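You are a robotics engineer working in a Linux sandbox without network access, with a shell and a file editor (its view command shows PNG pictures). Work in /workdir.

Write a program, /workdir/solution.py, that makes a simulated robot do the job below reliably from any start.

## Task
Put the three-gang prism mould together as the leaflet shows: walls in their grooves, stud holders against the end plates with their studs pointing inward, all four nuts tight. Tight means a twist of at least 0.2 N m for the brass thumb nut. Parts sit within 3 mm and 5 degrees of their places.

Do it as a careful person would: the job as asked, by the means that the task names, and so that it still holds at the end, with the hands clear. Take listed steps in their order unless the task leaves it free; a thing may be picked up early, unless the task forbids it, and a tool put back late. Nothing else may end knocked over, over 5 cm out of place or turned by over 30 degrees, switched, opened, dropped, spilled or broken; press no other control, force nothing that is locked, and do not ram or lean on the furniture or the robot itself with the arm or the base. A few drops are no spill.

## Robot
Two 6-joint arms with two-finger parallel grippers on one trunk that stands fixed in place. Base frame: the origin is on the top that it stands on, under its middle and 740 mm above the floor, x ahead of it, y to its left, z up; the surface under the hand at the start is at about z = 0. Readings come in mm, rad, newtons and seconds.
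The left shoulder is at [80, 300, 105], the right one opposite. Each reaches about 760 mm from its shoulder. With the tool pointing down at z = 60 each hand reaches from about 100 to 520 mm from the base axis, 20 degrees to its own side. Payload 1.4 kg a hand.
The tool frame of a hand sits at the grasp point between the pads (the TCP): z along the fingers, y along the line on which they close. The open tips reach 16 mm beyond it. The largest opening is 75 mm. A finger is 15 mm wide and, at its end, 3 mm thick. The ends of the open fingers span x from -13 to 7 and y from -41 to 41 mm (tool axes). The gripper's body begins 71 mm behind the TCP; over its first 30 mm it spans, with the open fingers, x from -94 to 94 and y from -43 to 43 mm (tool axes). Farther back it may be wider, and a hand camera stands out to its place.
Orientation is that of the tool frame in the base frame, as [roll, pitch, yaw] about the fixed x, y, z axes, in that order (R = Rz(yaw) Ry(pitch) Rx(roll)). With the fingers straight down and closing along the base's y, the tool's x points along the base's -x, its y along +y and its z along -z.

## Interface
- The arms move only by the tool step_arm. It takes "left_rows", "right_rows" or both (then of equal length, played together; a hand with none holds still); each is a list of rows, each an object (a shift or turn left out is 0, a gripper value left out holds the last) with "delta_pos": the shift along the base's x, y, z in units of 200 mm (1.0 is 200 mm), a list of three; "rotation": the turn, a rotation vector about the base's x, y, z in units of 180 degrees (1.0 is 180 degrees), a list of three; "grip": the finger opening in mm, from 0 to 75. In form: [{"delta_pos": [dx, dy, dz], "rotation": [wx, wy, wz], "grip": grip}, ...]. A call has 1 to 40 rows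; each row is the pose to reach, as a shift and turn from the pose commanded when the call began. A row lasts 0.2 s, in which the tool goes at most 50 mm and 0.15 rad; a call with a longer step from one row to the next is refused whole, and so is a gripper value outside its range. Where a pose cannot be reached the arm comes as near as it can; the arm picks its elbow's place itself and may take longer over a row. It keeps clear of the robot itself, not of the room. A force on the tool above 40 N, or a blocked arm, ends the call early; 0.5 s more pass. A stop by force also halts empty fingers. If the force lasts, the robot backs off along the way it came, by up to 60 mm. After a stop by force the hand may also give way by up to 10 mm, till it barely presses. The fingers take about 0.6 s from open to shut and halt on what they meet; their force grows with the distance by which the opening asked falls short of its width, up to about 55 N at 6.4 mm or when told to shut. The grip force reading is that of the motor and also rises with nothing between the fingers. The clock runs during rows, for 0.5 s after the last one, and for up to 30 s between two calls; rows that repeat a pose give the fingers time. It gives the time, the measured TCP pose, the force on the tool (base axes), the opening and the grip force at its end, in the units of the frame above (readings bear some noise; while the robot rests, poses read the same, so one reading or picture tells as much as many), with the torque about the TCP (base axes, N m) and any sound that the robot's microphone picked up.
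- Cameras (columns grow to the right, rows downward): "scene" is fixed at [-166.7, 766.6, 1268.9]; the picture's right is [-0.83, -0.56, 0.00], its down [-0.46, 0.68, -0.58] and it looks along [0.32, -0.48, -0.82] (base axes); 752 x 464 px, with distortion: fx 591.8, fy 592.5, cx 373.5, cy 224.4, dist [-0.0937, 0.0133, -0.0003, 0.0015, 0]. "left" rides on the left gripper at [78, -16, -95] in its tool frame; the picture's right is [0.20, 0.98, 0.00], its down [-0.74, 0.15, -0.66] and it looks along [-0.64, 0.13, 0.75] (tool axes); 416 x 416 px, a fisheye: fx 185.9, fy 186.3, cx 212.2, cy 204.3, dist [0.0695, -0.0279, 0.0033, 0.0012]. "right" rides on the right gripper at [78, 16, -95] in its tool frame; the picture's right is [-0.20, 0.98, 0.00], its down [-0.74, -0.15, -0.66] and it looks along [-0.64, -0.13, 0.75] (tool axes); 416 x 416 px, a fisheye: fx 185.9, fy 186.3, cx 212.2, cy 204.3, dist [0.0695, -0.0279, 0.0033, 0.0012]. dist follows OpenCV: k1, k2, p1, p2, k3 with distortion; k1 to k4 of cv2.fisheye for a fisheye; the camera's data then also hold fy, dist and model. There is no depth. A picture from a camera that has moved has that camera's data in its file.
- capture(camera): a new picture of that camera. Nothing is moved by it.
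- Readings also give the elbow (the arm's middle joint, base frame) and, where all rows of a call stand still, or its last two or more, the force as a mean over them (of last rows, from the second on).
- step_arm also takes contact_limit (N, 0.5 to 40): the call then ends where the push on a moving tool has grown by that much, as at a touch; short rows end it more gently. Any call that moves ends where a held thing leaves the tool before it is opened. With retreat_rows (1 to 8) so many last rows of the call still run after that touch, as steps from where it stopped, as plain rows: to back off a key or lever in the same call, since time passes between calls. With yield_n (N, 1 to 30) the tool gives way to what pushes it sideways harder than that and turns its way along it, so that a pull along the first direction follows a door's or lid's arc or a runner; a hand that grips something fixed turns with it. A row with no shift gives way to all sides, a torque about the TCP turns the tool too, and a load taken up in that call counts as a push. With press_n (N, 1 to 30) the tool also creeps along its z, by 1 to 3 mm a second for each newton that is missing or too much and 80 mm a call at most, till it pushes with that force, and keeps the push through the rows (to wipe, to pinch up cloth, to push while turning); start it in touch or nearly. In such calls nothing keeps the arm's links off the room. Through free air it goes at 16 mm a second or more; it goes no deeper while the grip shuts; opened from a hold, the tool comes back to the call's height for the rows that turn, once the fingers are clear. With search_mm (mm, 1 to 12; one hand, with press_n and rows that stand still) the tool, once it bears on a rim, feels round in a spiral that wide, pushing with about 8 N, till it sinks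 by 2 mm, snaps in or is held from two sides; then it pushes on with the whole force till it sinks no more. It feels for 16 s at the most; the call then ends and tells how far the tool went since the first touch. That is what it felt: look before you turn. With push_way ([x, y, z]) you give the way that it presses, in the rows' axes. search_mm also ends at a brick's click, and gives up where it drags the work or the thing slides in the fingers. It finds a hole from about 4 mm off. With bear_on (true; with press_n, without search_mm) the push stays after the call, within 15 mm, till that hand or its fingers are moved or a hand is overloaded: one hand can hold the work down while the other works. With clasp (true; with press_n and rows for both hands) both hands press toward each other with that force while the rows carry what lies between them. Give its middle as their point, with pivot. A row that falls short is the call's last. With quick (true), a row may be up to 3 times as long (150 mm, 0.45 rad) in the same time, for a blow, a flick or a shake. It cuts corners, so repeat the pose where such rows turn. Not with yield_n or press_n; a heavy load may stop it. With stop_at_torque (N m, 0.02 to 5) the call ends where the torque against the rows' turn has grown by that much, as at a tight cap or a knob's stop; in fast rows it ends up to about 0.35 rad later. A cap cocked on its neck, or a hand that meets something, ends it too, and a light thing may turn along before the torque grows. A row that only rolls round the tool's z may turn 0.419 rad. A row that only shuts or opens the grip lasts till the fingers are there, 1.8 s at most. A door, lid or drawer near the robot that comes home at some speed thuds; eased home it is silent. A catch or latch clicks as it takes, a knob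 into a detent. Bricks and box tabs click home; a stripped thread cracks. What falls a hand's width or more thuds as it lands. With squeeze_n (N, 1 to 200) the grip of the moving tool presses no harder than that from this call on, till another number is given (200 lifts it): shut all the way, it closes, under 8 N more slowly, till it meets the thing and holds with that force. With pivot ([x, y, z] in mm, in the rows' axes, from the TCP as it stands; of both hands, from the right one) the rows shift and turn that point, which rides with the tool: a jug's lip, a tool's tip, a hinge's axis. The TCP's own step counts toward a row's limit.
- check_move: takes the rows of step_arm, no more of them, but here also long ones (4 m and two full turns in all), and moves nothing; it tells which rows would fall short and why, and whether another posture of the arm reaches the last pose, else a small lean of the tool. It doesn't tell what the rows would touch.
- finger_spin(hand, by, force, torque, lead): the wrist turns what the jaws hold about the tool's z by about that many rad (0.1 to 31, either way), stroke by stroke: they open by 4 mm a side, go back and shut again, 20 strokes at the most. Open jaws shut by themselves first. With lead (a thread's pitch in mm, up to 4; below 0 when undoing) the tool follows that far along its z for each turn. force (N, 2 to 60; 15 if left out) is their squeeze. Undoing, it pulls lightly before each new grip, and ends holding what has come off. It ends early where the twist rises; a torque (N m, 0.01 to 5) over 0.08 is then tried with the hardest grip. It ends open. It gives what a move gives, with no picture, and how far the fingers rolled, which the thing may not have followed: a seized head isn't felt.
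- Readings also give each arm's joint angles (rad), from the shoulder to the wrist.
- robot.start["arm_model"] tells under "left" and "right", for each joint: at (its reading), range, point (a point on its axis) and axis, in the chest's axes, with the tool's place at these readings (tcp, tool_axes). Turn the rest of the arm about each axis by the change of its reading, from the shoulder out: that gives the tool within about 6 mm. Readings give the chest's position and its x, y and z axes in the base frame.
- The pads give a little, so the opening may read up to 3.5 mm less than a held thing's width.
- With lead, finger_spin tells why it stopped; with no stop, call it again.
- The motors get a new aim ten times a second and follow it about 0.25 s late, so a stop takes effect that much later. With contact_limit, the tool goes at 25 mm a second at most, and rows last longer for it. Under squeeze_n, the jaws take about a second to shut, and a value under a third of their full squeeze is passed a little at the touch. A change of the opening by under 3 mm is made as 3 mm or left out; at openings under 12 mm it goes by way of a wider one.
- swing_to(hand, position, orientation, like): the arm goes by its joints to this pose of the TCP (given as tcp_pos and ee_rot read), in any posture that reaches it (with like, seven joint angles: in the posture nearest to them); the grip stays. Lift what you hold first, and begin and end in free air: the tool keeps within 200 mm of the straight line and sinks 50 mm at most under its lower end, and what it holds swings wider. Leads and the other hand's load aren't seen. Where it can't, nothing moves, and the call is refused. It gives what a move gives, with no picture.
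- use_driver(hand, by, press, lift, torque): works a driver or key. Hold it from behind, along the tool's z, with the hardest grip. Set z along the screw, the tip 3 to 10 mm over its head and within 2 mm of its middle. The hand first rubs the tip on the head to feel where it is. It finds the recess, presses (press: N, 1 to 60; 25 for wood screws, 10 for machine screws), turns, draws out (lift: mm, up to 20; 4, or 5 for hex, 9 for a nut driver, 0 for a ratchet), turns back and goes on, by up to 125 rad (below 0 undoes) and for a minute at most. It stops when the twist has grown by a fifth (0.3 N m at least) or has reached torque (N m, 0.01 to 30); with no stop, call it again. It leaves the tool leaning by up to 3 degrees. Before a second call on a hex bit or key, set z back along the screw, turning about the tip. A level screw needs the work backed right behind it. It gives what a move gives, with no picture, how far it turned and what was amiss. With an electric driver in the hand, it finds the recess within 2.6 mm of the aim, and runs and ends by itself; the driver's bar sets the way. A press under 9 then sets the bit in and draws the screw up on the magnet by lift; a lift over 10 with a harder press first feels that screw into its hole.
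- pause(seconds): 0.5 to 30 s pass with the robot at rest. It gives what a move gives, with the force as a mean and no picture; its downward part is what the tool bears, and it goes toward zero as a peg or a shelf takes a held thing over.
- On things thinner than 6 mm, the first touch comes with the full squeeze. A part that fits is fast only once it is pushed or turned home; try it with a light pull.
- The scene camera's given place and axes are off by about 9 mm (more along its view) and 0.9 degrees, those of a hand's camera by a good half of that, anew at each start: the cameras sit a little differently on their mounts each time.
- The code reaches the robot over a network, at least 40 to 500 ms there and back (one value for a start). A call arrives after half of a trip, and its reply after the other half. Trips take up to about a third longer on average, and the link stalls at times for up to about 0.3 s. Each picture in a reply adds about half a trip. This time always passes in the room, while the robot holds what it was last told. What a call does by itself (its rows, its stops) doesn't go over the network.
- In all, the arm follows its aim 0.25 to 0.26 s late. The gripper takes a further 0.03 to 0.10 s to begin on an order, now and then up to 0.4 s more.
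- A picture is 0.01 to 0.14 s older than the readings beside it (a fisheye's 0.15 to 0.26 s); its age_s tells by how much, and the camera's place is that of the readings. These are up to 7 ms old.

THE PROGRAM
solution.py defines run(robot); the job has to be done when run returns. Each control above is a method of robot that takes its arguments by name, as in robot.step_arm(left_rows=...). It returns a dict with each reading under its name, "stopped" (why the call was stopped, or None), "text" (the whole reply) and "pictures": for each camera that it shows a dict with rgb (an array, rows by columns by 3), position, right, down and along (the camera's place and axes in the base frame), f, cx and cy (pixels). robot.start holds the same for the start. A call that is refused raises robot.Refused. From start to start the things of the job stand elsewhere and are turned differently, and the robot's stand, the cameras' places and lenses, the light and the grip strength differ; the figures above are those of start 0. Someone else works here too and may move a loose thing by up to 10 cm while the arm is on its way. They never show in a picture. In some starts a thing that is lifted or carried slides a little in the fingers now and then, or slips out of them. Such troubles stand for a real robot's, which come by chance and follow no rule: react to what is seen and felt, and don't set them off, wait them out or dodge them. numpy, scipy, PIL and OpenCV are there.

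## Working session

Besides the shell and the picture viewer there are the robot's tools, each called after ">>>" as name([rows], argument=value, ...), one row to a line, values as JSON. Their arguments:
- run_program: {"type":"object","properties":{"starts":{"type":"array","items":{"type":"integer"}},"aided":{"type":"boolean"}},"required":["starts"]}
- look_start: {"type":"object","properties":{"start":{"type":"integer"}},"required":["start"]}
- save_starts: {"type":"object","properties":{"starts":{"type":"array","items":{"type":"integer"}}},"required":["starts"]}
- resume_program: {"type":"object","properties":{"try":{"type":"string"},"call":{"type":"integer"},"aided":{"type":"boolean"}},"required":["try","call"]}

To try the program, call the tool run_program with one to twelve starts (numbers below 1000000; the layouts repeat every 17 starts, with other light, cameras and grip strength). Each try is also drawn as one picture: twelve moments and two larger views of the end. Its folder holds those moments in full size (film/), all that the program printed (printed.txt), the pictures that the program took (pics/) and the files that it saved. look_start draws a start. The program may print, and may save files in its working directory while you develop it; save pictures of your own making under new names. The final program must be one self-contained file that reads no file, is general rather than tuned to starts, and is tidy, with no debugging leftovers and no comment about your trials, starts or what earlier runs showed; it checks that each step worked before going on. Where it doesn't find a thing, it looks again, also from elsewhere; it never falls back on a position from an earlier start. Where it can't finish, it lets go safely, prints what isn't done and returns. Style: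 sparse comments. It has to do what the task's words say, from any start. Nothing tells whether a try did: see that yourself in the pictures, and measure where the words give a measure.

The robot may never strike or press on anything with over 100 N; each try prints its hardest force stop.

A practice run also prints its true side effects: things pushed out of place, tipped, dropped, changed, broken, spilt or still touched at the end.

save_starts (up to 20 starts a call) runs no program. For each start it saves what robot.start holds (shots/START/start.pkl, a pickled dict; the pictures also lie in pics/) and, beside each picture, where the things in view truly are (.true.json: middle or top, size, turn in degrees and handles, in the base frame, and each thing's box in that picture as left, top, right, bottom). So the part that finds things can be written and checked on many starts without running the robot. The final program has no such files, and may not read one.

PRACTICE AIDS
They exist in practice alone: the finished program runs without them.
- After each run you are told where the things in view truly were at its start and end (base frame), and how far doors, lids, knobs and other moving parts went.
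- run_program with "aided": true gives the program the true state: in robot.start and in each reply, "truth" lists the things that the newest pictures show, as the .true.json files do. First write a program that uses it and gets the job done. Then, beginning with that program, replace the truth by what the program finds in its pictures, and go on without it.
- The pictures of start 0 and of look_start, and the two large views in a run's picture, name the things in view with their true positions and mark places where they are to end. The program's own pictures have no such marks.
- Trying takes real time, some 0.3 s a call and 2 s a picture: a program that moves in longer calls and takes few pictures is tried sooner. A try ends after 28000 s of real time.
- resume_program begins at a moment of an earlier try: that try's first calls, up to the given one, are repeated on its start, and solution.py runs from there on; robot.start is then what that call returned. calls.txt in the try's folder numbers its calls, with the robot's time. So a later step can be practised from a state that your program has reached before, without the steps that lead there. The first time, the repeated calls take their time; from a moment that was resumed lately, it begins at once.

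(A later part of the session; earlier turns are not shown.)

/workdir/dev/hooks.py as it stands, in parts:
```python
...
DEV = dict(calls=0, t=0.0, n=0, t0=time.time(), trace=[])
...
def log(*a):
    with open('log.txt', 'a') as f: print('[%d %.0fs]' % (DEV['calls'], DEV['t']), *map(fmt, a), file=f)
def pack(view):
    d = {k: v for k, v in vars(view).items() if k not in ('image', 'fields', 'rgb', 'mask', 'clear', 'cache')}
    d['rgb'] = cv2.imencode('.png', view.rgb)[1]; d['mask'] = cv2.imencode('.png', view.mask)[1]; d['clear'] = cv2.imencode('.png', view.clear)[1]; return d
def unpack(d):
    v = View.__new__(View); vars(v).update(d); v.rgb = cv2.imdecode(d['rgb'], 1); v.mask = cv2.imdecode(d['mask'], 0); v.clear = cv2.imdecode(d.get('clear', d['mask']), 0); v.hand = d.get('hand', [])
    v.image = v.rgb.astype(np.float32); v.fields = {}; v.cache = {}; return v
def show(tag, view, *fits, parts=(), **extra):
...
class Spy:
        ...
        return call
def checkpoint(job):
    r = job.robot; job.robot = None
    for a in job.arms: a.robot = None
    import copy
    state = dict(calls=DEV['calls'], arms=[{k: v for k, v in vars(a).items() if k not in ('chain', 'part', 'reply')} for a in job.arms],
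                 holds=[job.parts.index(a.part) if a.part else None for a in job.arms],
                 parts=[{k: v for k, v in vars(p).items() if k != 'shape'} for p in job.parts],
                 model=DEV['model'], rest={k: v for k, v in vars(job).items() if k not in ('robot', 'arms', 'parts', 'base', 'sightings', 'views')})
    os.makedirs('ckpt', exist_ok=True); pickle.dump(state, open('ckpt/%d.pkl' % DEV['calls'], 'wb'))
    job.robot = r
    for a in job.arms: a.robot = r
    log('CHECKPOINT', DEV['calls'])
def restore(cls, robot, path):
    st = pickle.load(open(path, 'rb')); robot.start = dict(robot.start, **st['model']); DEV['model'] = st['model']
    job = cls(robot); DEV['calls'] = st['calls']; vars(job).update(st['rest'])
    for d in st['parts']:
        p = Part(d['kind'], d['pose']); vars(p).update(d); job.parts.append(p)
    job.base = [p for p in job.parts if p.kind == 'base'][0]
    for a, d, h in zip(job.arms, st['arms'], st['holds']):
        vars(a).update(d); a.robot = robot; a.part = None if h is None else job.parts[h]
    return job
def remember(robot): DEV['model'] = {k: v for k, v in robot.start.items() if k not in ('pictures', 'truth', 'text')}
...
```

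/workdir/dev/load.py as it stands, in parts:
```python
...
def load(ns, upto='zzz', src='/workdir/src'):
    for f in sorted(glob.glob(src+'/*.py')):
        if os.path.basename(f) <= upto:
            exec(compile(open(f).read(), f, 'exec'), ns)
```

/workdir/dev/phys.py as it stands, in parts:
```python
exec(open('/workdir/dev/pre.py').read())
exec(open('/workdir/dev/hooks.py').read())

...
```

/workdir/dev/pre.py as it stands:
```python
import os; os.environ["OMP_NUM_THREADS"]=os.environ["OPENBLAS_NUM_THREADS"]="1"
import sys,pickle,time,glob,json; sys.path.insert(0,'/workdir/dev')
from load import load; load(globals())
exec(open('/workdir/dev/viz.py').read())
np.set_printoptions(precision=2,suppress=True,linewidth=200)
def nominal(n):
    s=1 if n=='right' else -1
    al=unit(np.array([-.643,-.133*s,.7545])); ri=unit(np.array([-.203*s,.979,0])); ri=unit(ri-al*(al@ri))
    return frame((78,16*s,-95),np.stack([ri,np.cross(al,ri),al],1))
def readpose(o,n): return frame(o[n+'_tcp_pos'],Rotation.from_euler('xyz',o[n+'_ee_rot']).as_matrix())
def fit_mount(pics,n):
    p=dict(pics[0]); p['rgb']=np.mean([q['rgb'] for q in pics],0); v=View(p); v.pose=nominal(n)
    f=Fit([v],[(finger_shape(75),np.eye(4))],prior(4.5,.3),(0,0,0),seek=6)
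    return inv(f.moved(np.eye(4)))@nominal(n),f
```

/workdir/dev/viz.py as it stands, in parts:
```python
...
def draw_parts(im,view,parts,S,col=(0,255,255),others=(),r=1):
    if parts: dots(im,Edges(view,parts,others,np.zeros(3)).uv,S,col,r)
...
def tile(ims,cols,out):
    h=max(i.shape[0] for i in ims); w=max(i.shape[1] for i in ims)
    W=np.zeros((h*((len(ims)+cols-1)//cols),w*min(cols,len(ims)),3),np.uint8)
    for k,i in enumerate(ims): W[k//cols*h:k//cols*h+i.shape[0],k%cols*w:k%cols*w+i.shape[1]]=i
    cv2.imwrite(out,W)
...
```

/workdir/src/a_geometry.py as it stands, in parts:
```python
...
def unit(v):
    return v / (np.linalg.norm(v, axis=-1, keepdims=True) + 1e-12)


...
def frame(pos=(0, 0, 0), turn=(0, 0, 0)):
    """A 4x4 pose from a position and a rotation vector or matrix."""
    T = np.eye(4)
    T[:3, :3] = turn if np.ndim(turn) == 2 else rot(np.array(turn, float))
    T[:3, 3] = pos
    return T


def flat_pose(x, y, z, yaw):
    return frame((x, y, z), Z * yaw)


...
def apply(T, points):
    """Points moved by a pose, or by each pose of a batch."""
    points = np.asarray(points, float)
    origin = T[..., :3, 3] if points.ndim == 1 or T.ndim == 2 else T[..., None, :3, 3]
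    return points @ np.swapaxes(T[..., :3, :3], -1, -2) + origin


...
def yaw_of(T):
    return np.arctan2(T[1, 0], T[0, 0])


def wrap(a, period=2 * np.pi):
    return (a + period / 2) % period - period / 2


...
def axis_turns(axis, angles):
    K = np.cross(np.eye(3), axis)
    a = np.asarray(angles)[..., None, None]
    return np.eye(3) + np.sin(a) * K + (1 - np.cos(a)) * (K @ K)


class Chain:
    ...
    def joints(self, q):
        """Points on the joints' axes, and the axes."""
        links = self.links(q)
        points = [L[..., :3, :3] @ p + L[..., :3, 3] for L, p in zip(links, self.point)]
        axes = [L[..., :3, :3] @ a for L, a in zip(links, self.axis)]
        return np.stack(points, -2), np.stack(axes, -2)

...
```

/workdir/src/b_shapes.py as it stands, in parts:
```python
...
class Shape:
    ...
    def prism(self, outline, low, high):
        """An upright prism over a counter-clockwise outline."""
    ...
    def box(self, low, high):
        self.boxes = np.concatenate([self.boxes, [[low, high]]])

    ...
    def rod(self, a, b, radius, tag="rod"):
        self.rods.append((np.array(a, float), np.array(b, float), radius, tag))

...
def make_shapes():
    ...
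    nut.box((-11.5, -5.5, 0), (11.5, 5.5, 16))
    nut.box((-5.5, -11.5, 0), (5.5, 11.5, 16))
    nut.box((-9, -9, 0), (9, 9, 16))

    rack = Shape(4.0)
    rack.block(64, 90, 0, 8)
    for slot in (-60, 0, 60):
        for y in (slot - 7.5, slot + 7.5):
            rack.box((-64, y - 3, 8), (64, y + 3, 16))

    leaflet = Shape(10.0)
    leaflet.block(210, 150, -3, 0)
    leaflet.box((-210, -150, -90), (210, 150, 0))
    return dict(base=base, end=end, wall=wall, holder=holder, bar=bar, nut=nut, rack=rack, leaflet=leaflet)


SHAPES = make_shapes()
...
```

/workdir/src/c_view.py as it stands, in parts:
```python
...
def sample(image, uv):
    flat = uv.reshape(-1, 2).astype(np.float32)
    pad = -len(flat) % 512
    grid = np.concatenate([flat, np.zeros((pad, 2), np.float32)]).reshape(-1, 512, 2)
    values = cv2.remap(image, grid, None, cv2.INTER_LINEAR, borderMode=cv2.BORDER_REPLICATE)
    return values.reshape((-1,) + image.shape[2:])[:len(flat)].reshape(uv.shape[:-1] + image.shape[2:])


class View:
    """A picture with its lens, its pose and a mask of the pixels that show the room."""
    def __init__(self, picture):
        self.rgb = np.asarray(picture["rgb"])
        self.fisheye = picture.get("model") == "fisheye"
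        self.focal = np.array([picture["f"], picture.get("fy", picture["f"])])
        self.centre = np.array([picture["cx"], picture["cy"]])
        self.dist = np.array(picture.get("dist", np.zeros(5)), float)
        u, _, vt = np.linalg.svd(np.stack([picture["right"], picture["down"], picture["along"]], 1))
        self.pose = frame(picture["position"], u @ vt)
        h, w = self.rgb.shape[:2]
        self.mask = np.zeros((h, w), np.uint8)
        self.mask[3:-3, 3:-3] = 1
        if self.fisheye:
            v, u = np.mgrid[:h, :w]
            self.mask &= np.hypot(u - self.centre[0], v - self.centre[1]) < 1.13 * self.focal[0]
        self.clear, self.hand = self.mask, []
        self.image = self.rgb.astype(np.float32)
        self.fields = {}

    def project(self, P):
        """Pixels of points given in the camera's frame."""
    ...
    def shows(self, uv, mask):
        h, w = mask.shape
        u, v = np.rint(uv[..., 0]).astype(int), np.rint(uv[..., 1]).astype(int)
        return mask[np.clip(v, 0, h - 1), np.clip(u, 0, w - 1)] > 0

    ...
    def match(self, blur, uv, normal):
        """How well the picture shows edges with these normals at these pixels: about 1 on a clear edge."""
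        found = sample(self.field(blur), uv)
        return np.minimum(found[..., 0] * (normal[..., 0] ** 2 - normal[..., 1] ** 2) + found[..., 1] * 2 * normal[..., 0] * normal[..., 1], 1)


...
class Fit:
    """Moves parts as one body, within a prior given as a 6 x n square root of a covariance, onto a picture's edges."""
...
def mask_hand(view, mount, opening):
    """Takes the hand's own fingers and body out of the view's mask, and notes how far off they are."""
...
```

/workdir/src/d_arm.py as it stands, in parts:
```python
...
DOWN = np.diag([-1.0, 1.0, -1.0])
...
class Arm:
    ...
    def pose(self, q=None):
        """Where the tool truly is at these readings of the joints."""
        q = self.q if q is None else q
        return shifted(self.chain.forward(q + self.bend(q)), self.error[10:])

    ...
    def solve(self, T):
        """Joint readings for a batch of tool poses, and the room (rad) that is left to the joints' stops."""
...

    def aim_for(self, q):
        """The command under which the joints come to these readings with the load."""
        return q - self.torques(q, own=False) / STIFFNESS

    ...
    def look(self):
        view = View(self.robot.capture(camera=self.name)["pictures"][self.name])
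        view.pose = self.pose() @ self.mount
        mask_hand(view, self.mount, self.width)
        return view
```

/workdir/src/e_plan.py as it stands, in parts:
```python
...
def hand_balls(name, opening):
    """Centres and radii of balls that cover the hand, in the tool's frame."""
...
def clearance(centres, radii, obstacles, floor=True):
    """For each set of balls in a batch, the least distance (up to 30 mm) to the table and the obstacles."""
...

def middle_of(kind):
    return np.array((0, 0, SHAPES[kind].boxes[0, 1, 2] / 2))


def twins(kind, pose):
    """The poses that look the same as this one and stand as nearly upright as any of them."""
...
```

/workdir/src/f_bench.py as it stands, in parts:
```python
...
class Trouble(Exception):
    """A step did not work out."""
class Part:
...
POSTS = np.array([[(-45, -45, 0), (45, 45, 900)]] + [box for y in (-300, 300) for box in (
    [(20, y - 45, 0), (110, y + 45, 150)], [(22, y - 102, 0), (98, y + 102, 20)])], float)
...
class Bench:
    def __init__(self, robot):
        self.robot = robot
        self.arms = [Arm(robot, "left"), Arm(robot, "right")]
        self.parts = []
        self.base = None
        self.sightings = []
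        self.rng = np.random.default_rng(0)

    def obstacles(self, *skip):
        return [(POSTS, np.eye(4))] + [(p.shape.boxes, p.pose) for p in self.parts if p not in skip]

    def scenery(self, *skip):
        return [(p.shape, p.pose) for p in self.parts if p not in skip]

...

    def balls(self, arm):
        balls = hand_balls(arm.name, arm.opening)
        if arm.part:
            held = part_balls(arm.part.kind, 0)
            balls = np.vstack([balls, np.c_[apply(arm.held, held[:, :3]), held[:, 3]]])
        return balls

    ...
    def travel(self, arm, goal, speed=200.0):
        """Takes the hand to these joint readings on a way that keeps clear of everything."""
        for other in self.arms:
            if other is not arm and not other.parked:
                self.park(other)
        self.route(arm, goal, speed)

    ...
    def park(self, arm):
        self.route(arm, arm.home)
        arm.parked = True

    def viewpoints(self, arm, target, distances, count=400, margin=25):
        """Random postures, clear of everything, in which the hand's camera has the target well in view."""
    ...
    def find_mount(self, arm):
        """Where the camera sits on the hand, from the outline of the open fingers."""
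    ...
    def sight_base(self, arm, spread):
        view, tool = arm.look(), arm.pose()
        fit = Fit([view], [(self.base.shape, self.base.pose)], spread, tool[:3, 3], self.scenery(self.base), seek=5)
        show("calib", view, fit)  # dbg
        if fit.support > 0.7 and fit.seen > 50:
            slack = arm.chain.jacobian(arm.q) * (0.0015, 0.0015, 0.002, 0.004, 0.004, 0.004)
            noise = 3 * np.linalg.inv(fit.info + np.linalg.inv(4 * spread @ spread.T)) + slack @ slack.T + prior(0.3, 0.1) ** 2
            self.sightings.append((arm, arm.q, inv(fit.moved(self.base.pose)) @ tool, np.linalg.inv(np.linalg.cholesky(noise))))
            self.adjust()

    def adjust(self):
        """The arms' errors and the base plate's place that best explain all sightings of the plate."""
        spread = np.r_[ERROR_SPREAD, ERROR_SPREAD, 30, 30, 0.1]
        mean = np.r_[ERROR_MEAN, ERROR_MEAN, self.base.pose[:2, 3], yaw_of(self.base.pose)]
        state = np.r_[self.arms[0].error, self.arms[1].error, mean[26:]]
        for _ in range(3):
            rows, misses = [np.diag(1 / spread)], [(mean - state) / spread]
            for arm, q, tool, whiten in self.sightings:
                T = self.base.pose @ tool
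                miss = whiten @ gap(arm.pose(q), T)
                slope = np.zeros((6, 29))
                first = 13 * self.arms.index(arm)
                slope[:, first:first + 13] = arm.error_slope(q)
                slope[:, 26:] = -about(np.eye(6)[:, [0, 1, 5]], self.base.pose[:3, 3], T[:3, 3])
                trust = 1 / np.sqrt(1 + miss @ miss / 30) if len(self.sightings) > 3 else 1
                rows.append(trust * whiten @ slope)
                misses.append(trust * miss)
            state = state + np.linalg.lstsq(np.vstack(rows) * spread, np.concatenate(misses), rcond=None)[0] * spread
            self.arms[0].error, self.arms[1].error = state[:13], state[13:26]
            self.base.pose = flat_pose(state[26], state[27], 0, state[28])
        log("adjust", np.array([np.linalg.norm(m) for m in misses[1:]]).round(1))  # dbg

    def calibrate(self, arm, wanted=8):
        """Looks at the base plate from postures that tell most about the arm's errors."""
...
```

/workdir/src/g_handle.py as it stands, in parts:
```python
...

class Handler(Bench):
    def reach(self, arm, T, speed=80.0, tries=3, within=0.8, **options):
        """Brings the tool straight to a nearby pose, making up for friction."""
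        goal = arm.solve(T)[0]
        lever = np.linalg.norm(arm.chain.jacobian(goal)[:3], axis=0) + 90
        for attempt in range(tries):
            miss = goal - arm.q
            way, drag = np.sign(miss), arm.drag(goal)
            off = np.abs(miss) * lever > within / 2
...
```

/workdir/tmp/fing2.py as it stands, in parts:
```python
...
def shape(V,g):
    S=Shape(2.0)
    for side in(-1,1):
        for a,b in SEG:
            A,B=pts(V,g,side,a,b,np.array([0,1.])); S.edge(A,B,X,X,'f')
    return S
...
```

View /workdir/tmp/a.png

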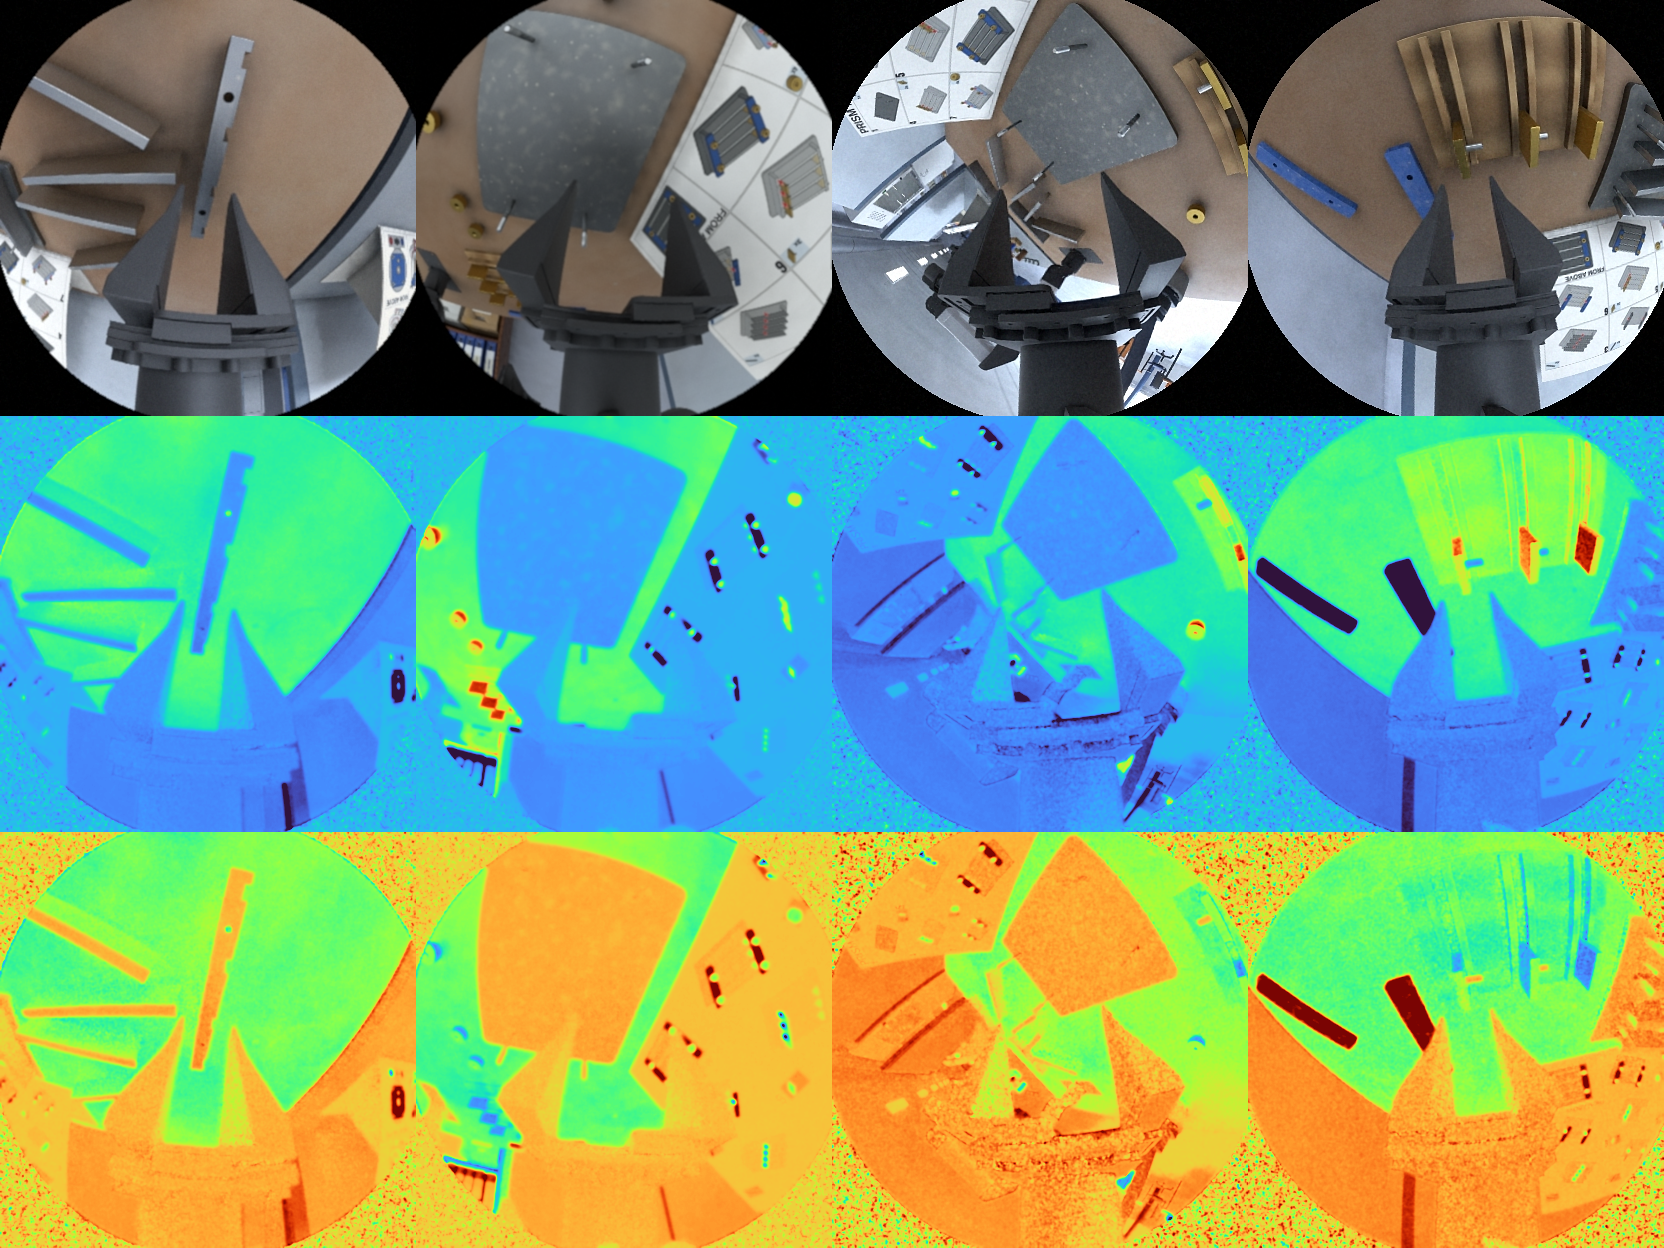

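```bash
cd /workdir; python - <<'E'
p='src/b_shapes.py'; s=open(p).read()
s=s.replace('''            rack.box((-64, y - 3, 8), (64, y + 3, 16))
''','''            rack.prism([(-60, y - 3), (60, y - 3), (60, y + 3), (-60, y + 3)], 8, 16)
            rack.box((-60, y - 3, 8), (60, y + 3, 16))
''')
open(p,'w').write(s)
E
cat > src/cc_hunt.py <<'E'


# ---------------------------------------------------------------- looking for parts all over a picture

COLOURS = dict(base="steel", end="steel", wall="steel", holder="brass", nut="brass", bar="blue", rack="wood", leaflet="white")
# Turns about its x (degrees) in which a part can lie on a flat top, the usual one first.
RESTS = dict(base=(0,), rack=(0,), leaflet=(60,), end=(0, 90, -90), wall=(0, 90), bar=(0, 90), holder=(0, 90, -48), nut=(0, 90))


def middle_of(kind):
    return np.array((0, 0, SHAPES[kind].boxes[0, 1, 2] / 2))


def colour_map(view, colour):
    """From 0 to 1, how well each pixel shows this material."""
    r, g, b = np.moveaxis(np.log(cv2.GaussianBlur(view.image, (0, 0), 0.8) + 6), -1, 0)
    lit = view.mask > 0
    warm, yellow = r - b, g - 0.46 * r - 0.54 * b
    warm, yellow = warm - np.percentile(warm[lit], 15), yellow - np.median(yellow[lit])
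    ramp = lambda value, low, high: np.clip((value - low) / (high - low), 0, 1)
    grey = ramp(warm, 0.48, 0.22) * ramp(warm, -0.4, -0.2)
    maps = dict(steel=grey, blue=ramp(warm, -0.2, -0.45), brass=ramp(yellow, 0.09, 0.2) * ramp(warm, 0.3, 0.5),
                wood=ramp(warm - np.median(warm[lit & (warm > 0.3)]), 0.03, 0.2), white=grey * ramp(g - np.median(g[lit]), 0.15, 0.45))
    return maps[colour].astype(np.float32)


def blot(view, mask, centres, radii):
    """Clears from the mask what these balls cover."""
    P = apply(inv(view.pose), centres)
    distance = np.linalg.norm(P, axis=1)
    for uv, radius, far, ahead in zip(view.project(P), np.broadcast_to(radii, len(P)), distance, P[:, 2] > 0):
        if ahead and far > 1.3 * radius:
            cv2.circle(mask, tuple(int(c) for c in uv), int(1.05 * view.focal[0] * np.arcsin(radius / far) + 1), 0, -1)
    return mask


class Hunt:
    """Searches one view for the poses of one kind of part. A state is x, y, lift, yaw, pitch and roll of the part's middle."""

    def __init__(self, view, kind, floor, rng):
        self.view, self.kind, self.floor, self.rng = view, kind, floor, rng
        shape, self.middle = SHAPES[kind], middle_of(kind)
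        picks = np.searchsorted(np.cumsum(shape.weights), (np.arange(90) + 0.5) / 90 * shape.weights.sum())
        self.samples = shape.samples[picks].astype(np.float32)
        self.corners = shape.samples[:, 0][ConvexHull(shape.samples[:, 0]).vertices] - self.middle
        self.corners = np.vstack([self.corners] + [rod[1] - self.middle for rod in shape.rods])
        self.size = np.linalg.norm(self.corners, axis=1).max()
        self.core = (self.middle + 0.7 * (self.samples[::4, 0] - self.middle)).astype(np.float32)
        self.colour = colour_map(view, COLOURS[kind])

    def poses(self, states):
        x, y, lift, yaw, pitch, roll = states.T
        T = np.tile(np.eye(4), (len(states), 1, 1))
        T[:, :3, :3] = axis_turns(Z, yaw) @ axis_turns(Y, pitch) @ axis_turns(X, roll)
        z = self.floor(states[:, :2]) + np.abs(lift) - (T[:, 2, :3] @ self.corners.T).min(1)
        T[:, :3, 3] = np.c_[x, y, z] - T[:, :3, :3] @ self.middle
        return T

    def score(self, states, blur):
        view = self.view
        M = (inv(view.pose) @ self.poses(states)).astype(np.float32)
        P = apply(M, self.samples[:, 0])
        tangent, face, other = [self.samples[:, i] @ np.swapaxes(M[:, :3, :3], 1, 2) for i in (1, 2, 3)]
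        sight, uv = -unit(P), view.project(P)
        along = view.project(P + tangent) - uv
        weight = np.clip(np.maximum(np.sum(face * sight, -1), np.sum(other * sight, -1)) / 0.3, 0, 1)
        weight *= np.minimum(np.linalg.norm(along, axis=-1) * np.linalg.norm(P, axis=-1) / view.focal[0], 1) * np.where(face[..., :] @ view.pose[2, :3] < -0.5, 0.4, 1)
        seen = view.shows(uv, view.open)
        edges = np.sum(weight * seen * view.match(blur, uv, unit(along)[..., ::-1] * (1, -1)), 1) / np.sum(weight * (0.4 + 0.6 * seen), 1)
        uv = view.project(apply(M, self.core))
        seen = view.shows(uv, view.open)
        colour = np.sum(seen * sample(self.colour, uv), 1) / np.sum(0.4 + 0.6 * seen, 1)
        return (edges + 0.15) * (0.25 + colour)

    def seeds(self, count, fresh, odd):
        """Random states under pixels of the part's colour."""
        view, rng = self.view, self.rng
        chance = self.colour * fresh
        chance = (chance / (cv2.blur(self.colour, (31, 31)) + 0.05) if self.size < 100 else chance).ravel().astype(float)
        if chance.sum() < 5:
            return np.zeros((0, 6))
        v, u = np.unravel_index(rng.choice(len(chance), count, p=chance / chance.sum()), fresh.shape)
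        states = np.zeros((count, 6))
        states[:, 3] = rng.uniform(-np.pi, np.pi, count)
        states[:, 5] = rng.choice(RESTS[self.kind] if odd else RESTS[self.kind][:1], count) * DEG
        if odd > 1:
            states[:, [2, 4, 5]] = np.c_[rng.exponential(10, count), rng.normal(0, 0.15, count), rng.uniform(-1.6, 1.6, count)]
        rays, eye = view.rays(np.c_[u, v]) @ view.pose[:3, :3].T, view.pose[:3, 3]
        height = apply(self.poses(states), self.middle)[:, 2] * rng.uniform(0.9, 2 if self.size < 100 else 1.1, count)
        states[:, :2] = (eye + rays * ((height - eye[2]) / np.minimum(rays[:, 2], -0.01))[:, None])[:, :2]
        return states[(rays[:, 2] < -0.35) & (np.abs(states[:, 0] - 350) < 470) & (np.abs(states[:, 1]) < 720)]

    def best(self, states, scores, count, apart):
        """The best states, no two of them alike."""
        order = np.argsort(-scores)[:12 * count]
        marks = apply(self.poses(states[order]), [self.middle, self.middle + self.size * X, self.middle + self.size * Z / 3])
        free, kept = np.ones(len(order), bool), []
        while free.any() and len(kept) < count:
            i = np.argmax(free)
            kept.append(order[i])
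            free &= np.linalg.norm(marks - marks[i], axis=-1).max(1) > apart
        return states[kept], scores[kept]

    def run(self, fresh, odd=0, count=2500):
        """Likely poses with their scores. With odd = 1 the part may lie on any side, with 2 it may lean on something."""
        states = self.seeds(count, fresh, odd)
        if not len(states):
            return []
        pixel = np.median(np.linalg.norm(np.c_[states[:, :2], 0 * states[:, 0]] - self.view.pose[:3, 3], axis=1)) / self.view.focal[0]
        blurs = [b for b in (8.0, 4.0) if b * pixel < self.size / 6] + [2.5, 2.5, 1.5, 1.5, 1.2]
        free = np.array([1, 1, odd > 1, 1.5 / self.size, (odd > 1) / self.size, (odd > 1) / 15])
        scores = self.score(states, blurs[0])
        for blur, keep in zip(blurs, np.geomspace(50, 14, len(blurs)).astype(int)):
            states, _ = self.best(states, scores, keep, 0.5 * self.size)
            steps = self.rng.normal(size=(len(states), 20, 6)) * free * blur * pixel * np.linspace(0, 1.3, 20)[:, None]
            slide = self.rng.normal(size=steps.shape[:2]) * np.linspace(0, 0.03 * blur * self.size, 20)
            steps[..., :2] += slide[..., None] * np.c_[np.cos(states[:, 3]), np.sin(states[:, 3])][:, None]
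            tries = states[:, None] + steps
            scores = self.score(tries.reshape(-1, 6), blur).reshape(len(states), -1)
            states, scores = tries[np.arange(len(states)), scores.argmax(1)], scores.max(1)
        states, scores = self.best(states, scores, 12, 0.25 * self.size)
        return list(zip(scores, self.poses(states)))
E
python - <<'E'
p='/workdir/src/e_plan.py'; s=open(p).read()
s=s.replace('''def middle_of(kind):
    return np.array((0, 0, SHAPES[kind].boxes[0, 1, 2] / 2))


''','')
open(p,'w').write(s)
p='/workdir/src/d_arm.py'; s=open(p).read()
s=s.replace('''    def aim_for(self''','''    def body(self):
        """Balls that cover the arm and its hand."""
        points = self.chain.joints(self.q)[0] + self.error[10:]
        links = np.vstack([np.linspace(a, b, 8) for a, b in zip(points[:3], points[1:4])] + [np.linspace(points[3], points[4], 3)])
        hand = hand_balls(self.name, self.opening)
        return np.vstack([links, apply(self.pose(), hand[:, :3])]), np.r_[np.full(len(links), 48), hand[:, 3] + 6]

    def aim_for(self''')
open(p,'w').write(s)
E
cat dev/load.py; cat > tmp/t4.py <<'E'
exec(open('/workdir/dev/phys.py').read())
ims=[]
for s in range(17):
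    class R: start=pickle.load(open('shots/%d/start.pkl'%s,'rb'))
    b=Bench(R); v=View(R.start['pictures']['scene']); v.open=v.mask.copy()
    for a in b.arms: blot(v,v.open,*a.body())
    im=up(v.rgb,1); im[v.open==0]//=2; out=[]
    th=json.load(open('shots/%d/pics/000_scene.true.json'%s))['things']; tb=[t for t in th if 'base' in t['name']][0]
    for k in ('leaflet','base'):
        t=time.time(); r=Hunt(v,k,lambda xy:0,b.rng).run(v.open); T=r[0][1]
        draw_parts(im,v,[(SHAPES[k],T)],1); out+=[k,np.array([x[0] for x in r[:4]]),(T[:2,3]-(tb['centre'][:2] if k=='base' else 0)).round(),round(wrap(yaw_of(T)/DEG-(tb['yaw'] if k=='base' else 0),180 if k=='base' else 360)),round(time.time()-t,2)]
    print(s,*out); ims.append(cv2.resize(im,None,fx=.55,fy=.55,interpolation=cv2.INTER_AREA))
tile(ims,4,'tmp/a.png')
E
python tmp/t4.py
```

```text
"""Executes the source pieces in one namespace."""
import glob, os
def load(ns, upto='zzz', src='/workdir/src'):
    for f in sorted(glob.glob(src+'/*.py')):
        if os.path.basename(f) <= upto:
            exec(compile(open(f).read(), f, 'exec'), ns)
0 leaflet [0.66 0.55 0.47 0.46] [610. -60.] -88 0.21 base [0.77 0.68 0.53 0.53] [  9. -21.] 1 0.12
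1 leaflet [0.85 0.5  0.45 0.42] [532. -94.] 42 0.23 base [0.67 0.67 0.65 0.62] [ 203. -149.] 1 0.13
2 leaflet [0.7  0.49 0.46 0.42] [ 562. -167.] 92 0.23 base [1.1  1.08 0.72 0.7 ] [10. -1.] 1 0.14
3 leaflet [0.48 0.42 0.39 0.37] [535. 678.] -3 0.21 base [0.75 0.73 0.52 0.51] [-11. -24.] -1 0.13
4 leaflet [0.6  0.57 0.49 0.37] [657. -75.] 93 0.2 base [1.09 0.99 0.59 0.59] [-30.  21.] 0 0.13
5 leaflet [0.9  0.73 0.56 0.52] [715. -13.] 89 0.24 base [1.07 0.96 0.72 0.7 ] [-36.  12.] 0 0.15
6 leaflet [0.39 0.38 0.35 0.33] [302. 673.] 178 0.22 base [0.72 0.67 0.65 0.64] [197. 779.] 90 0.12
7 leaflet [0.89 0.84 0.5  0.49] [735.  31.] 93 0.22 base [1.13 1.12 0.79 0.74] [-14.  -3.] 0 0.14
8 leaflet [0.53 0.44 0.41 0.41] [662. 148.] 87 0.2 base [1.06 1.   0.74 0.73] [-35. -14.] 1 0.13
9 leaflet [0.67 0.57 0.46 0.43] [688.  50.] 87 0.19 base [0.68 0.63 0.63 0.55] [-281.  679.] 75 0.12
10 leaflet [0.49 0.47 0.33 0.27] [573. -33.] -89 0.2 base [0.61 0.59 0.59 0.57] [-375. -700.] 5 0.12
11 leaflet [0.67 0.58 0.43 0.42] [587. -32.] -89 0.22 base [1.05 1.03 0.72 0.69] [-25.  -5.] 0 0.14
12 leaflet [0.93 0.65 0.53 0.48] [774. -53.] 90 0.22 base [1.22 1.21 0.76 0.73] [ 11. -14.] 0 0.14
13 leaflet [0.17 0.16 0.16 0.15] [694. 380.] 27 0.21 base [0.53 0.48 0.46 0.4 ] [466. 388.] -3 0.13
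14 leaflet [0.55 0.42 0.34 0.32] [ 635. -240.] -72 0.21 base [1.19 0.66 0.65 0.61] [10. -3.] 2 0.13
15 leaflet [0.59 0.43 0.39 0.38] [ 815. -198.] 93 0.21 base [0.63 0.62 0.61 0.6 ] [260. 734.] 85 0.12
16 leaflet [0.64 0.56 0.52 0.49] [563.  65.] 91 0.24 base [1.02 1.02 0.7  0.68] [4. 2.] 0 0.14
```

View /workdir/tmp/a.png

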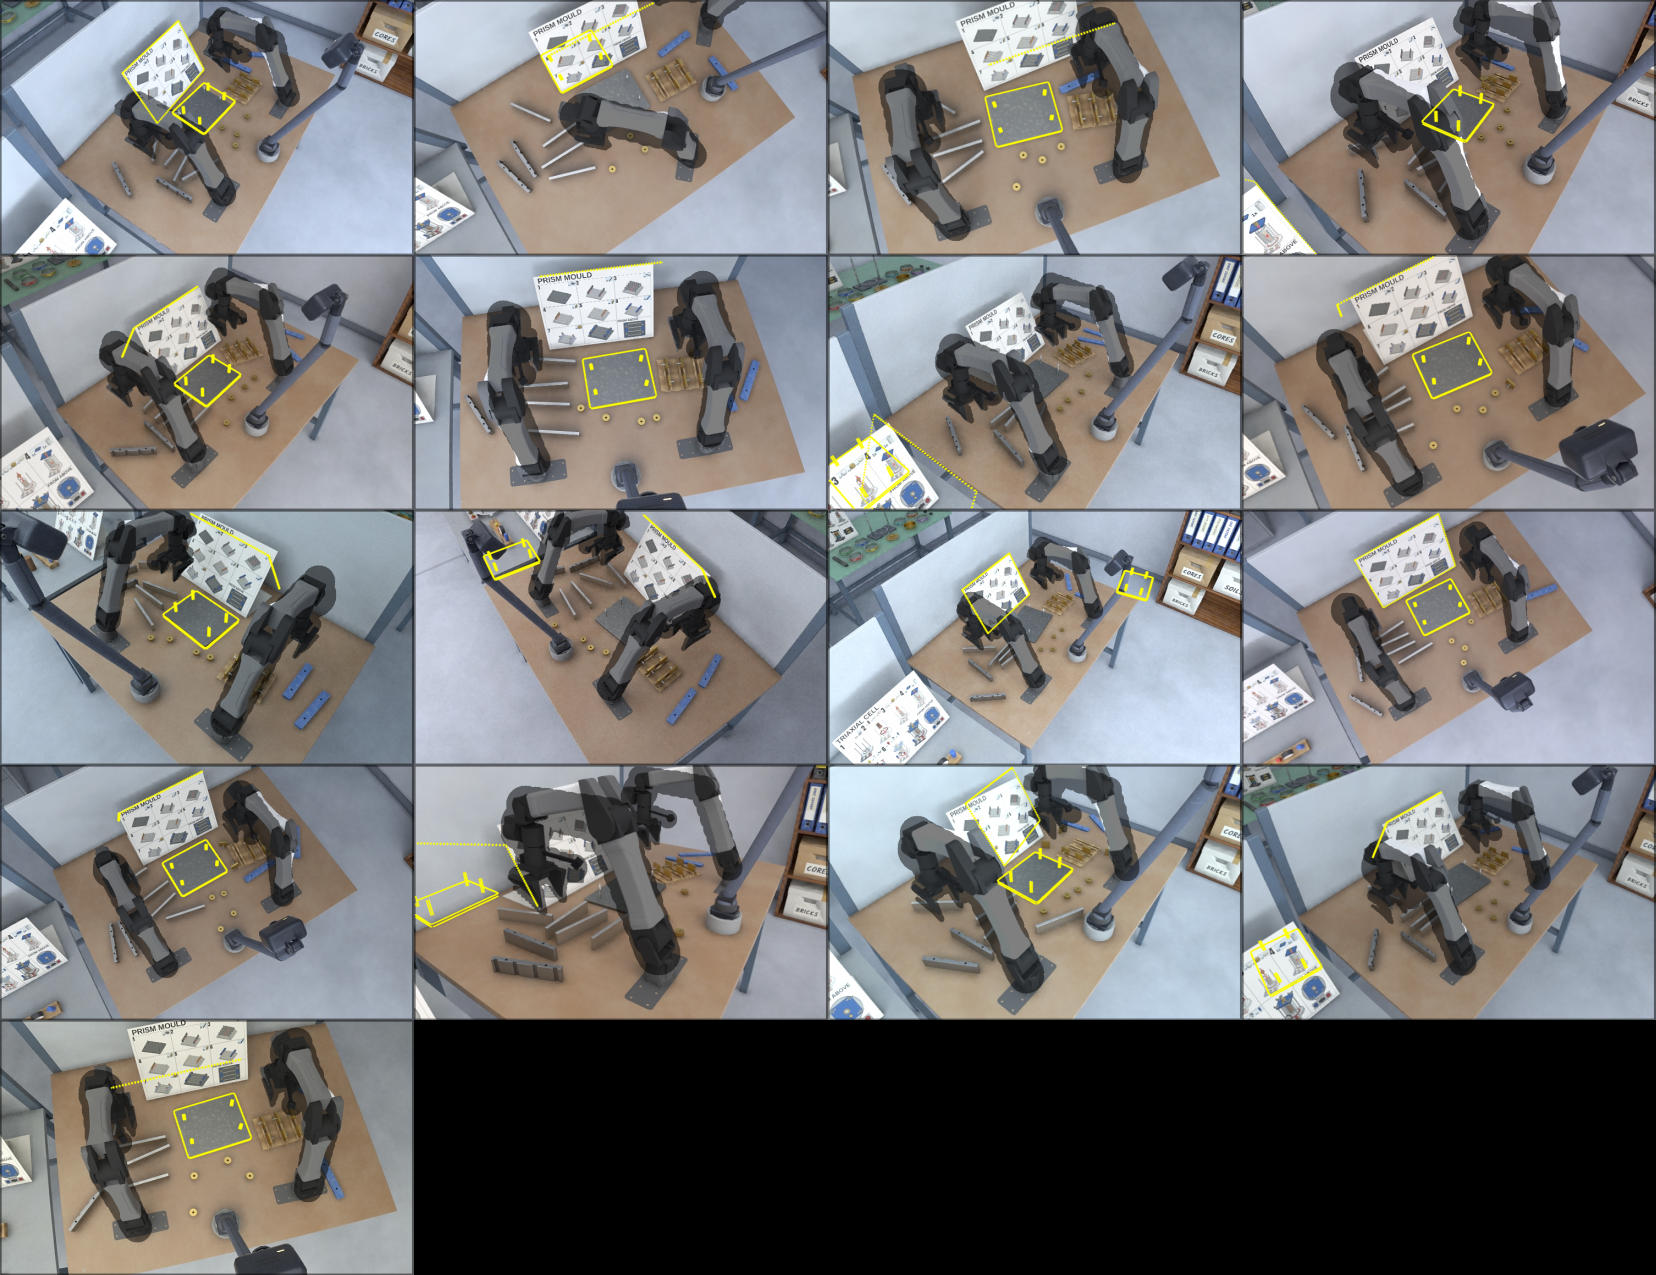

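```bash
cd /workdir; python - <<'E'
p='src/cc_hunt.py'; s=open(p).read()
s=s.replace('''        return states[(rays[:, 2] < -0.35) & (np.abs(states[:, 0] - 350) < 470) & (np.abs(states[:, 1]) < 720)]
''','''        if self.kind == "leaflet":
            states[:, 3] = np.arctan2(states[:, 1], states[:, 0]) - np.pi / 2 + rng.normal(0, 0.3, count)
        ahead, aside = (220, 330) if self.kind == "base" else (420, 400) if self.kind == "leaflet" else (470, 720)
        return states[(rays[:, 2] < -0.1) & (np.abs(states[:, 0] - 360) < ahead) & (np.abs(states[:, 1]) < aside)]
''')
s=s.replace("face[..., :] @","face @")
open(p,'w').write(s)

p='src/f_bench.py'; s=open(p).read()
s=s.replace('''        self.sightings = []
''','''        self.sightings, self.views = [], []
        self.unseen = [(np.array([[(-100, -800, 0), (900, 800, 50)]], float), np.eye(4))]
''')
s=s.replace('''return [(POSTS, np.eye(4))] + [''','''return [(POSTS, np.eye(4))] + self.unseen + [''')
s=s.replace('''    def balls(self, arm):''','''    def look(self, arm=None):
        """A picture from a hand's camera or the scene's, with a mask of what the robot leaves open."""
        view = arm.look() if arm else View(self.robot.capture(camera="scene")["pictures"]["scene"])
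        view.open = view.clear.copy()
        for other in self.arms:
            centres, radii = other.body()
            count = 16 if other is arm else None
            blot(view, view.open, centres[:count], radii[:count])
        return view

    def balls(self, arm):''')
s=s.replace('''        view, tool = arm.look(), arm.pose()
        fit = Fit([view], [(self.base.shape, self.base.pose)], spread, tool[:3, 3], self.scenery(self.base), seek=5)
''','''        view, tool = self.look(arm), arm.pose()
        fit = Fit([view], [(self.base.shape, self.base.pose)], spread, tool[:3, 3], self.scenery(self.base), seek=5)
''')
s=s.replace('''np.linalg.inv(np.linalg.cholesky(noise))))
''','''np.linalg.inv(np.linalg.cholesky(noise))))
            self.views.append(view)
''')
s=s.replace('''            self.base.pose = flat_pose(state[26], state[27], 0, state[28])
''','''            self.base.pose = flat_pose(state[26], state[27], 0, state[28])
        for view, (arm, _, tool, _) in zip(self.views, self.sightings):
            view.pose = self.base.pose @ tool @ arm.mount
''')
open(p,'w').write(s)
p='src/c_view.py'; s=open(p).read()
s=s.replace("self.clear, self.hand = self.mask, []","self.clear, self.open, self.hand = self.mask, self.mask, []")
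open(p,'w').write(s)
p='dev/hooks.py'; s=open(p).read()
s=s.replace("'mask', 'clear', 'cache')","'mask', 'clear', 'cache', 'open')").replace("view.clear)[1]; return d","view.clear)[1]; d['open'] = cv2.imencode('.png', view.open)[1]; return d")
s=s.replace("v.hand = d.get('hand', [])","v.hand = d.get('hand', []); v.open = cv2.imdecode(d.get('open', d['mask']), 0)")
s=s.replace("model=DEV['model'],","model=DEV['model'], views=[pack(v) for v in job.views] if views else [],").replace("def checkpoint(job):","def checkpoint(job, views=False):")
s=s.replace("vars(job).update(st['rest'])","job.unseen = []; vars(job).update(st['rest']); job.views = [unpack(d) for d in st.get('views', [])]")
open(p,'w').write(s)
E
cat > src/fa_survey.py <<'E'


# ---------------------------------------------------------------- finding the parts

class Survey(Bench):
    def floor(self, places):
        """The height of what lies under these places: the table, the rack or the base plate."""
        height = np.zeros(len(places))
        for part in self.parts:
            if part.kind in ("base", "rack"):
                local = apply(inv(part.pose), np.c_[places, height])
                size = part.shape.boxes[0, 1]
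                height[(np.abs(local[:, :2]) < size[:2]).all(1)] = size[2]
        return height

    def agreed(self, kind, views):
        """The pose of a big thing that the views agree on best, before the cameras are calibrated."""
        found = [(score, T, i) for i, view in enumerate(views) for score, T in Hunt(view, kind, lambda _: 0, self.rng).run(view.open)[:4]]
        best = (0.0, None)
        for _, T, _ in found:
            votes = np.zeros(len(views))
            for score, other, i in found:
                turn = wrap(yaw_of(other) - yaw_of(T), np.pi if kind == "base" else 2 * np.pi)
                votes[i] = max(votes[i], score ** 2 * np.exp(-np.sum((other - T)[:2, 3] ** 2) / 90 ** 2 - (turn / 0.25) ** 2))
            best = max(best, (votes.sum(), T), key=lambda entry: entry[0])
        log("agreed", kind, best[0], best[1][:3, 3], yaw_of(best[1]) / DEG, [(i, round(s, 2), *T[:2, 3].round()) for s, T, i in found[::4]])  # dbg
        return best

    def first_look(self):
        """Finds the base plate and the leaflet behind it, with the hands drawn back."""
        views = []
        for arm in self.arms:
            self.park(arm)
        for turn in (40, 20, 60):
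            for arm in self.arms:
                heading = rot(-Z * arm.side * turn * DEG)
                self.travel(arm, arm.solve(frame(arm.chain.point[0] * (1, 1, 0) + heading @ (215, 0, 190), heading @ rot(-0.5 * Y) @ DOWN))[0])
                views.append(self.look(arm))
                self.park(arm)
            views.append(self.look())
            (base_score, base), (leaflet_score, leaflet) = self.agreed("base", views), self.agreed("leaflet", views)
            for view in views[-3:]: show("first", view, parts=[(SHAPES["base"], base), (SHAPES["leaflet"], leaflet)])  # dbg
            if base_score > 0.9 and leaflet_score > 0.3:
                break
        if base is None or leaflet is None:
            raise Trouble("the base plate and the leaflet are not to be seen")
        self.base = Part("base", base @ frame(turn=Z * np.pi * (base[1, 0] < 0)))
        self.parts = [self.base, Part("leaflet", leaflet)]
        self.unseen.append((SHAPES["leaflet"].boxes + [[(-30, 0, 0), (30, 30, 30)]], leaflet))

    def covered(self, view, eyes, points):
        """How well a camera like the view's, at each of these poses, shows each point."""
        P = (points - eyes[:, None, :3, 3]) @ eyes[:, :3, :3]
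        distance = np.linalg.norm(P, axis=-1)
        steep = (eyes[:, None, 2, 3] - points[:, 2]) / distance
        return view.shows(view.project(P), view.open) * np.clip((520 - distance) / 160, 0, 1) * np.clip((steep - 0.45) / 0.25, 0, 1)

    def explore(self, points, wanted):
        """Takes the picture that shows most of what is still wanted at these points."""
        best = (0.0, None, None)
        for arm in self.arms:
            lens = arm.lens()
            mine = wanted * (np.linalg.norm(points - arm.chain.point[0], axis=1) < 700)
            for target in points[self.rng.choice(len(points), 10, p=mine / mine.sum())] if mine.sum() > 0.1 else []:
                postures, tools = self.viewpoints(arm, target, (250, 400), 60, 29)
                if len(postures):
                    gain = np.minimum(self.covered(lens, tools @ arm.mount, points), wanted).sum(1)
                    gain *= (0.8 if arm.parked else 1) / (1 + 0.1 * np.abs(postures - arm.q).max(1))
                    best = max(best, (gain.max(), arm, postures[gain.argmax()]), key=lambda entry: entry[0])
        gain, arm, posture = best
        log("explore", gain, wanted.sum())  # dbg
        if arm is not None:
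            self.travel(arm, posture)
            self.views.append(self.look(arm))
            show("survey", self.views[-1])  # dbg
        return gain

    def wanted(self, points, times=1):
        return np.clip(times - sum(self.covered(view, view.pose[None], points)[0] for view in self.views), 0, 1)

    def table(self):
        """Points over the table within the arms' reach."""
        points = np.array([(x, y, 20.0) for x in range(-20, 760, 40) for y in range(-640, 641, 40)])
        near = np.min([np.linalg.norm((points - arm.chain.point[0])[:, :2], axis=1) for arm in self.arms], 0)
        fixed = [(POSTS, np.eye(4))] + [(p.shape.boxes, p.pose) for p in self.parts if p.kind == "leaflet"]
        behind = np.any([apply(inv(p.pose), points)[:, 2] < 0 for p in self.parts if p.kind == "leaflet"], 0)
        return points[(near < 600) & ~behind & (clearance(points[:, None], np.zeros(1), fixed, False) > 15)]
E
python - <<'E'
p='/workdir/src/d_arm.py'; s=open(p).read()
s=s.replace('''        mask_hand(view, self.mount, self.width)
        return view''','''        mask_hand(view, self.mount, self.width)
        self.view = view
        return view''')
open(p,'w').write(s)
p='/workdir/src/fa_survey.py'; s=open(p).read()
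s=s.replace("            lens = arm.lens()\n","").replace("self.covered(lens, tools","self.covered(arm.view, tools").replace("view.shows(view.project(P), view.open) *","view.shows(view.project(P), view.clear) *")
open(p,'w').write(s)
p='/workdir/dev/hooks.py'; s=open(p).read()
s=s.replace("('chain', 'part', 'reply')","('chain', 'part', 'reply', 'view')")
open(p,'w').write(s)
E
sed -i 's/class Handler(Bench)/class Handler(Survey)/' src/g_handle.py
cat > solution.py <<'E'
exec(open('/workdir/dev/phys.py').read())
def run(robot):
    remember(robot); b = Handler(Spy(robot))
    for a in b.arms: b.park(a); b.find_mount(a)
    b.first_look()
    for a in b.arms: b.calibrate(a)
    P = b.table()
    for k in range(16):
        if b.explore(P, b.wanted(P)) < 5: break
    for a in b.arms: b.park(a)
    b.views.append(b.look()); checkpoint(b, True); log('cpu', time.process_time(), time.time() - DEV['t0'])
E
```

```text
(no output)
```

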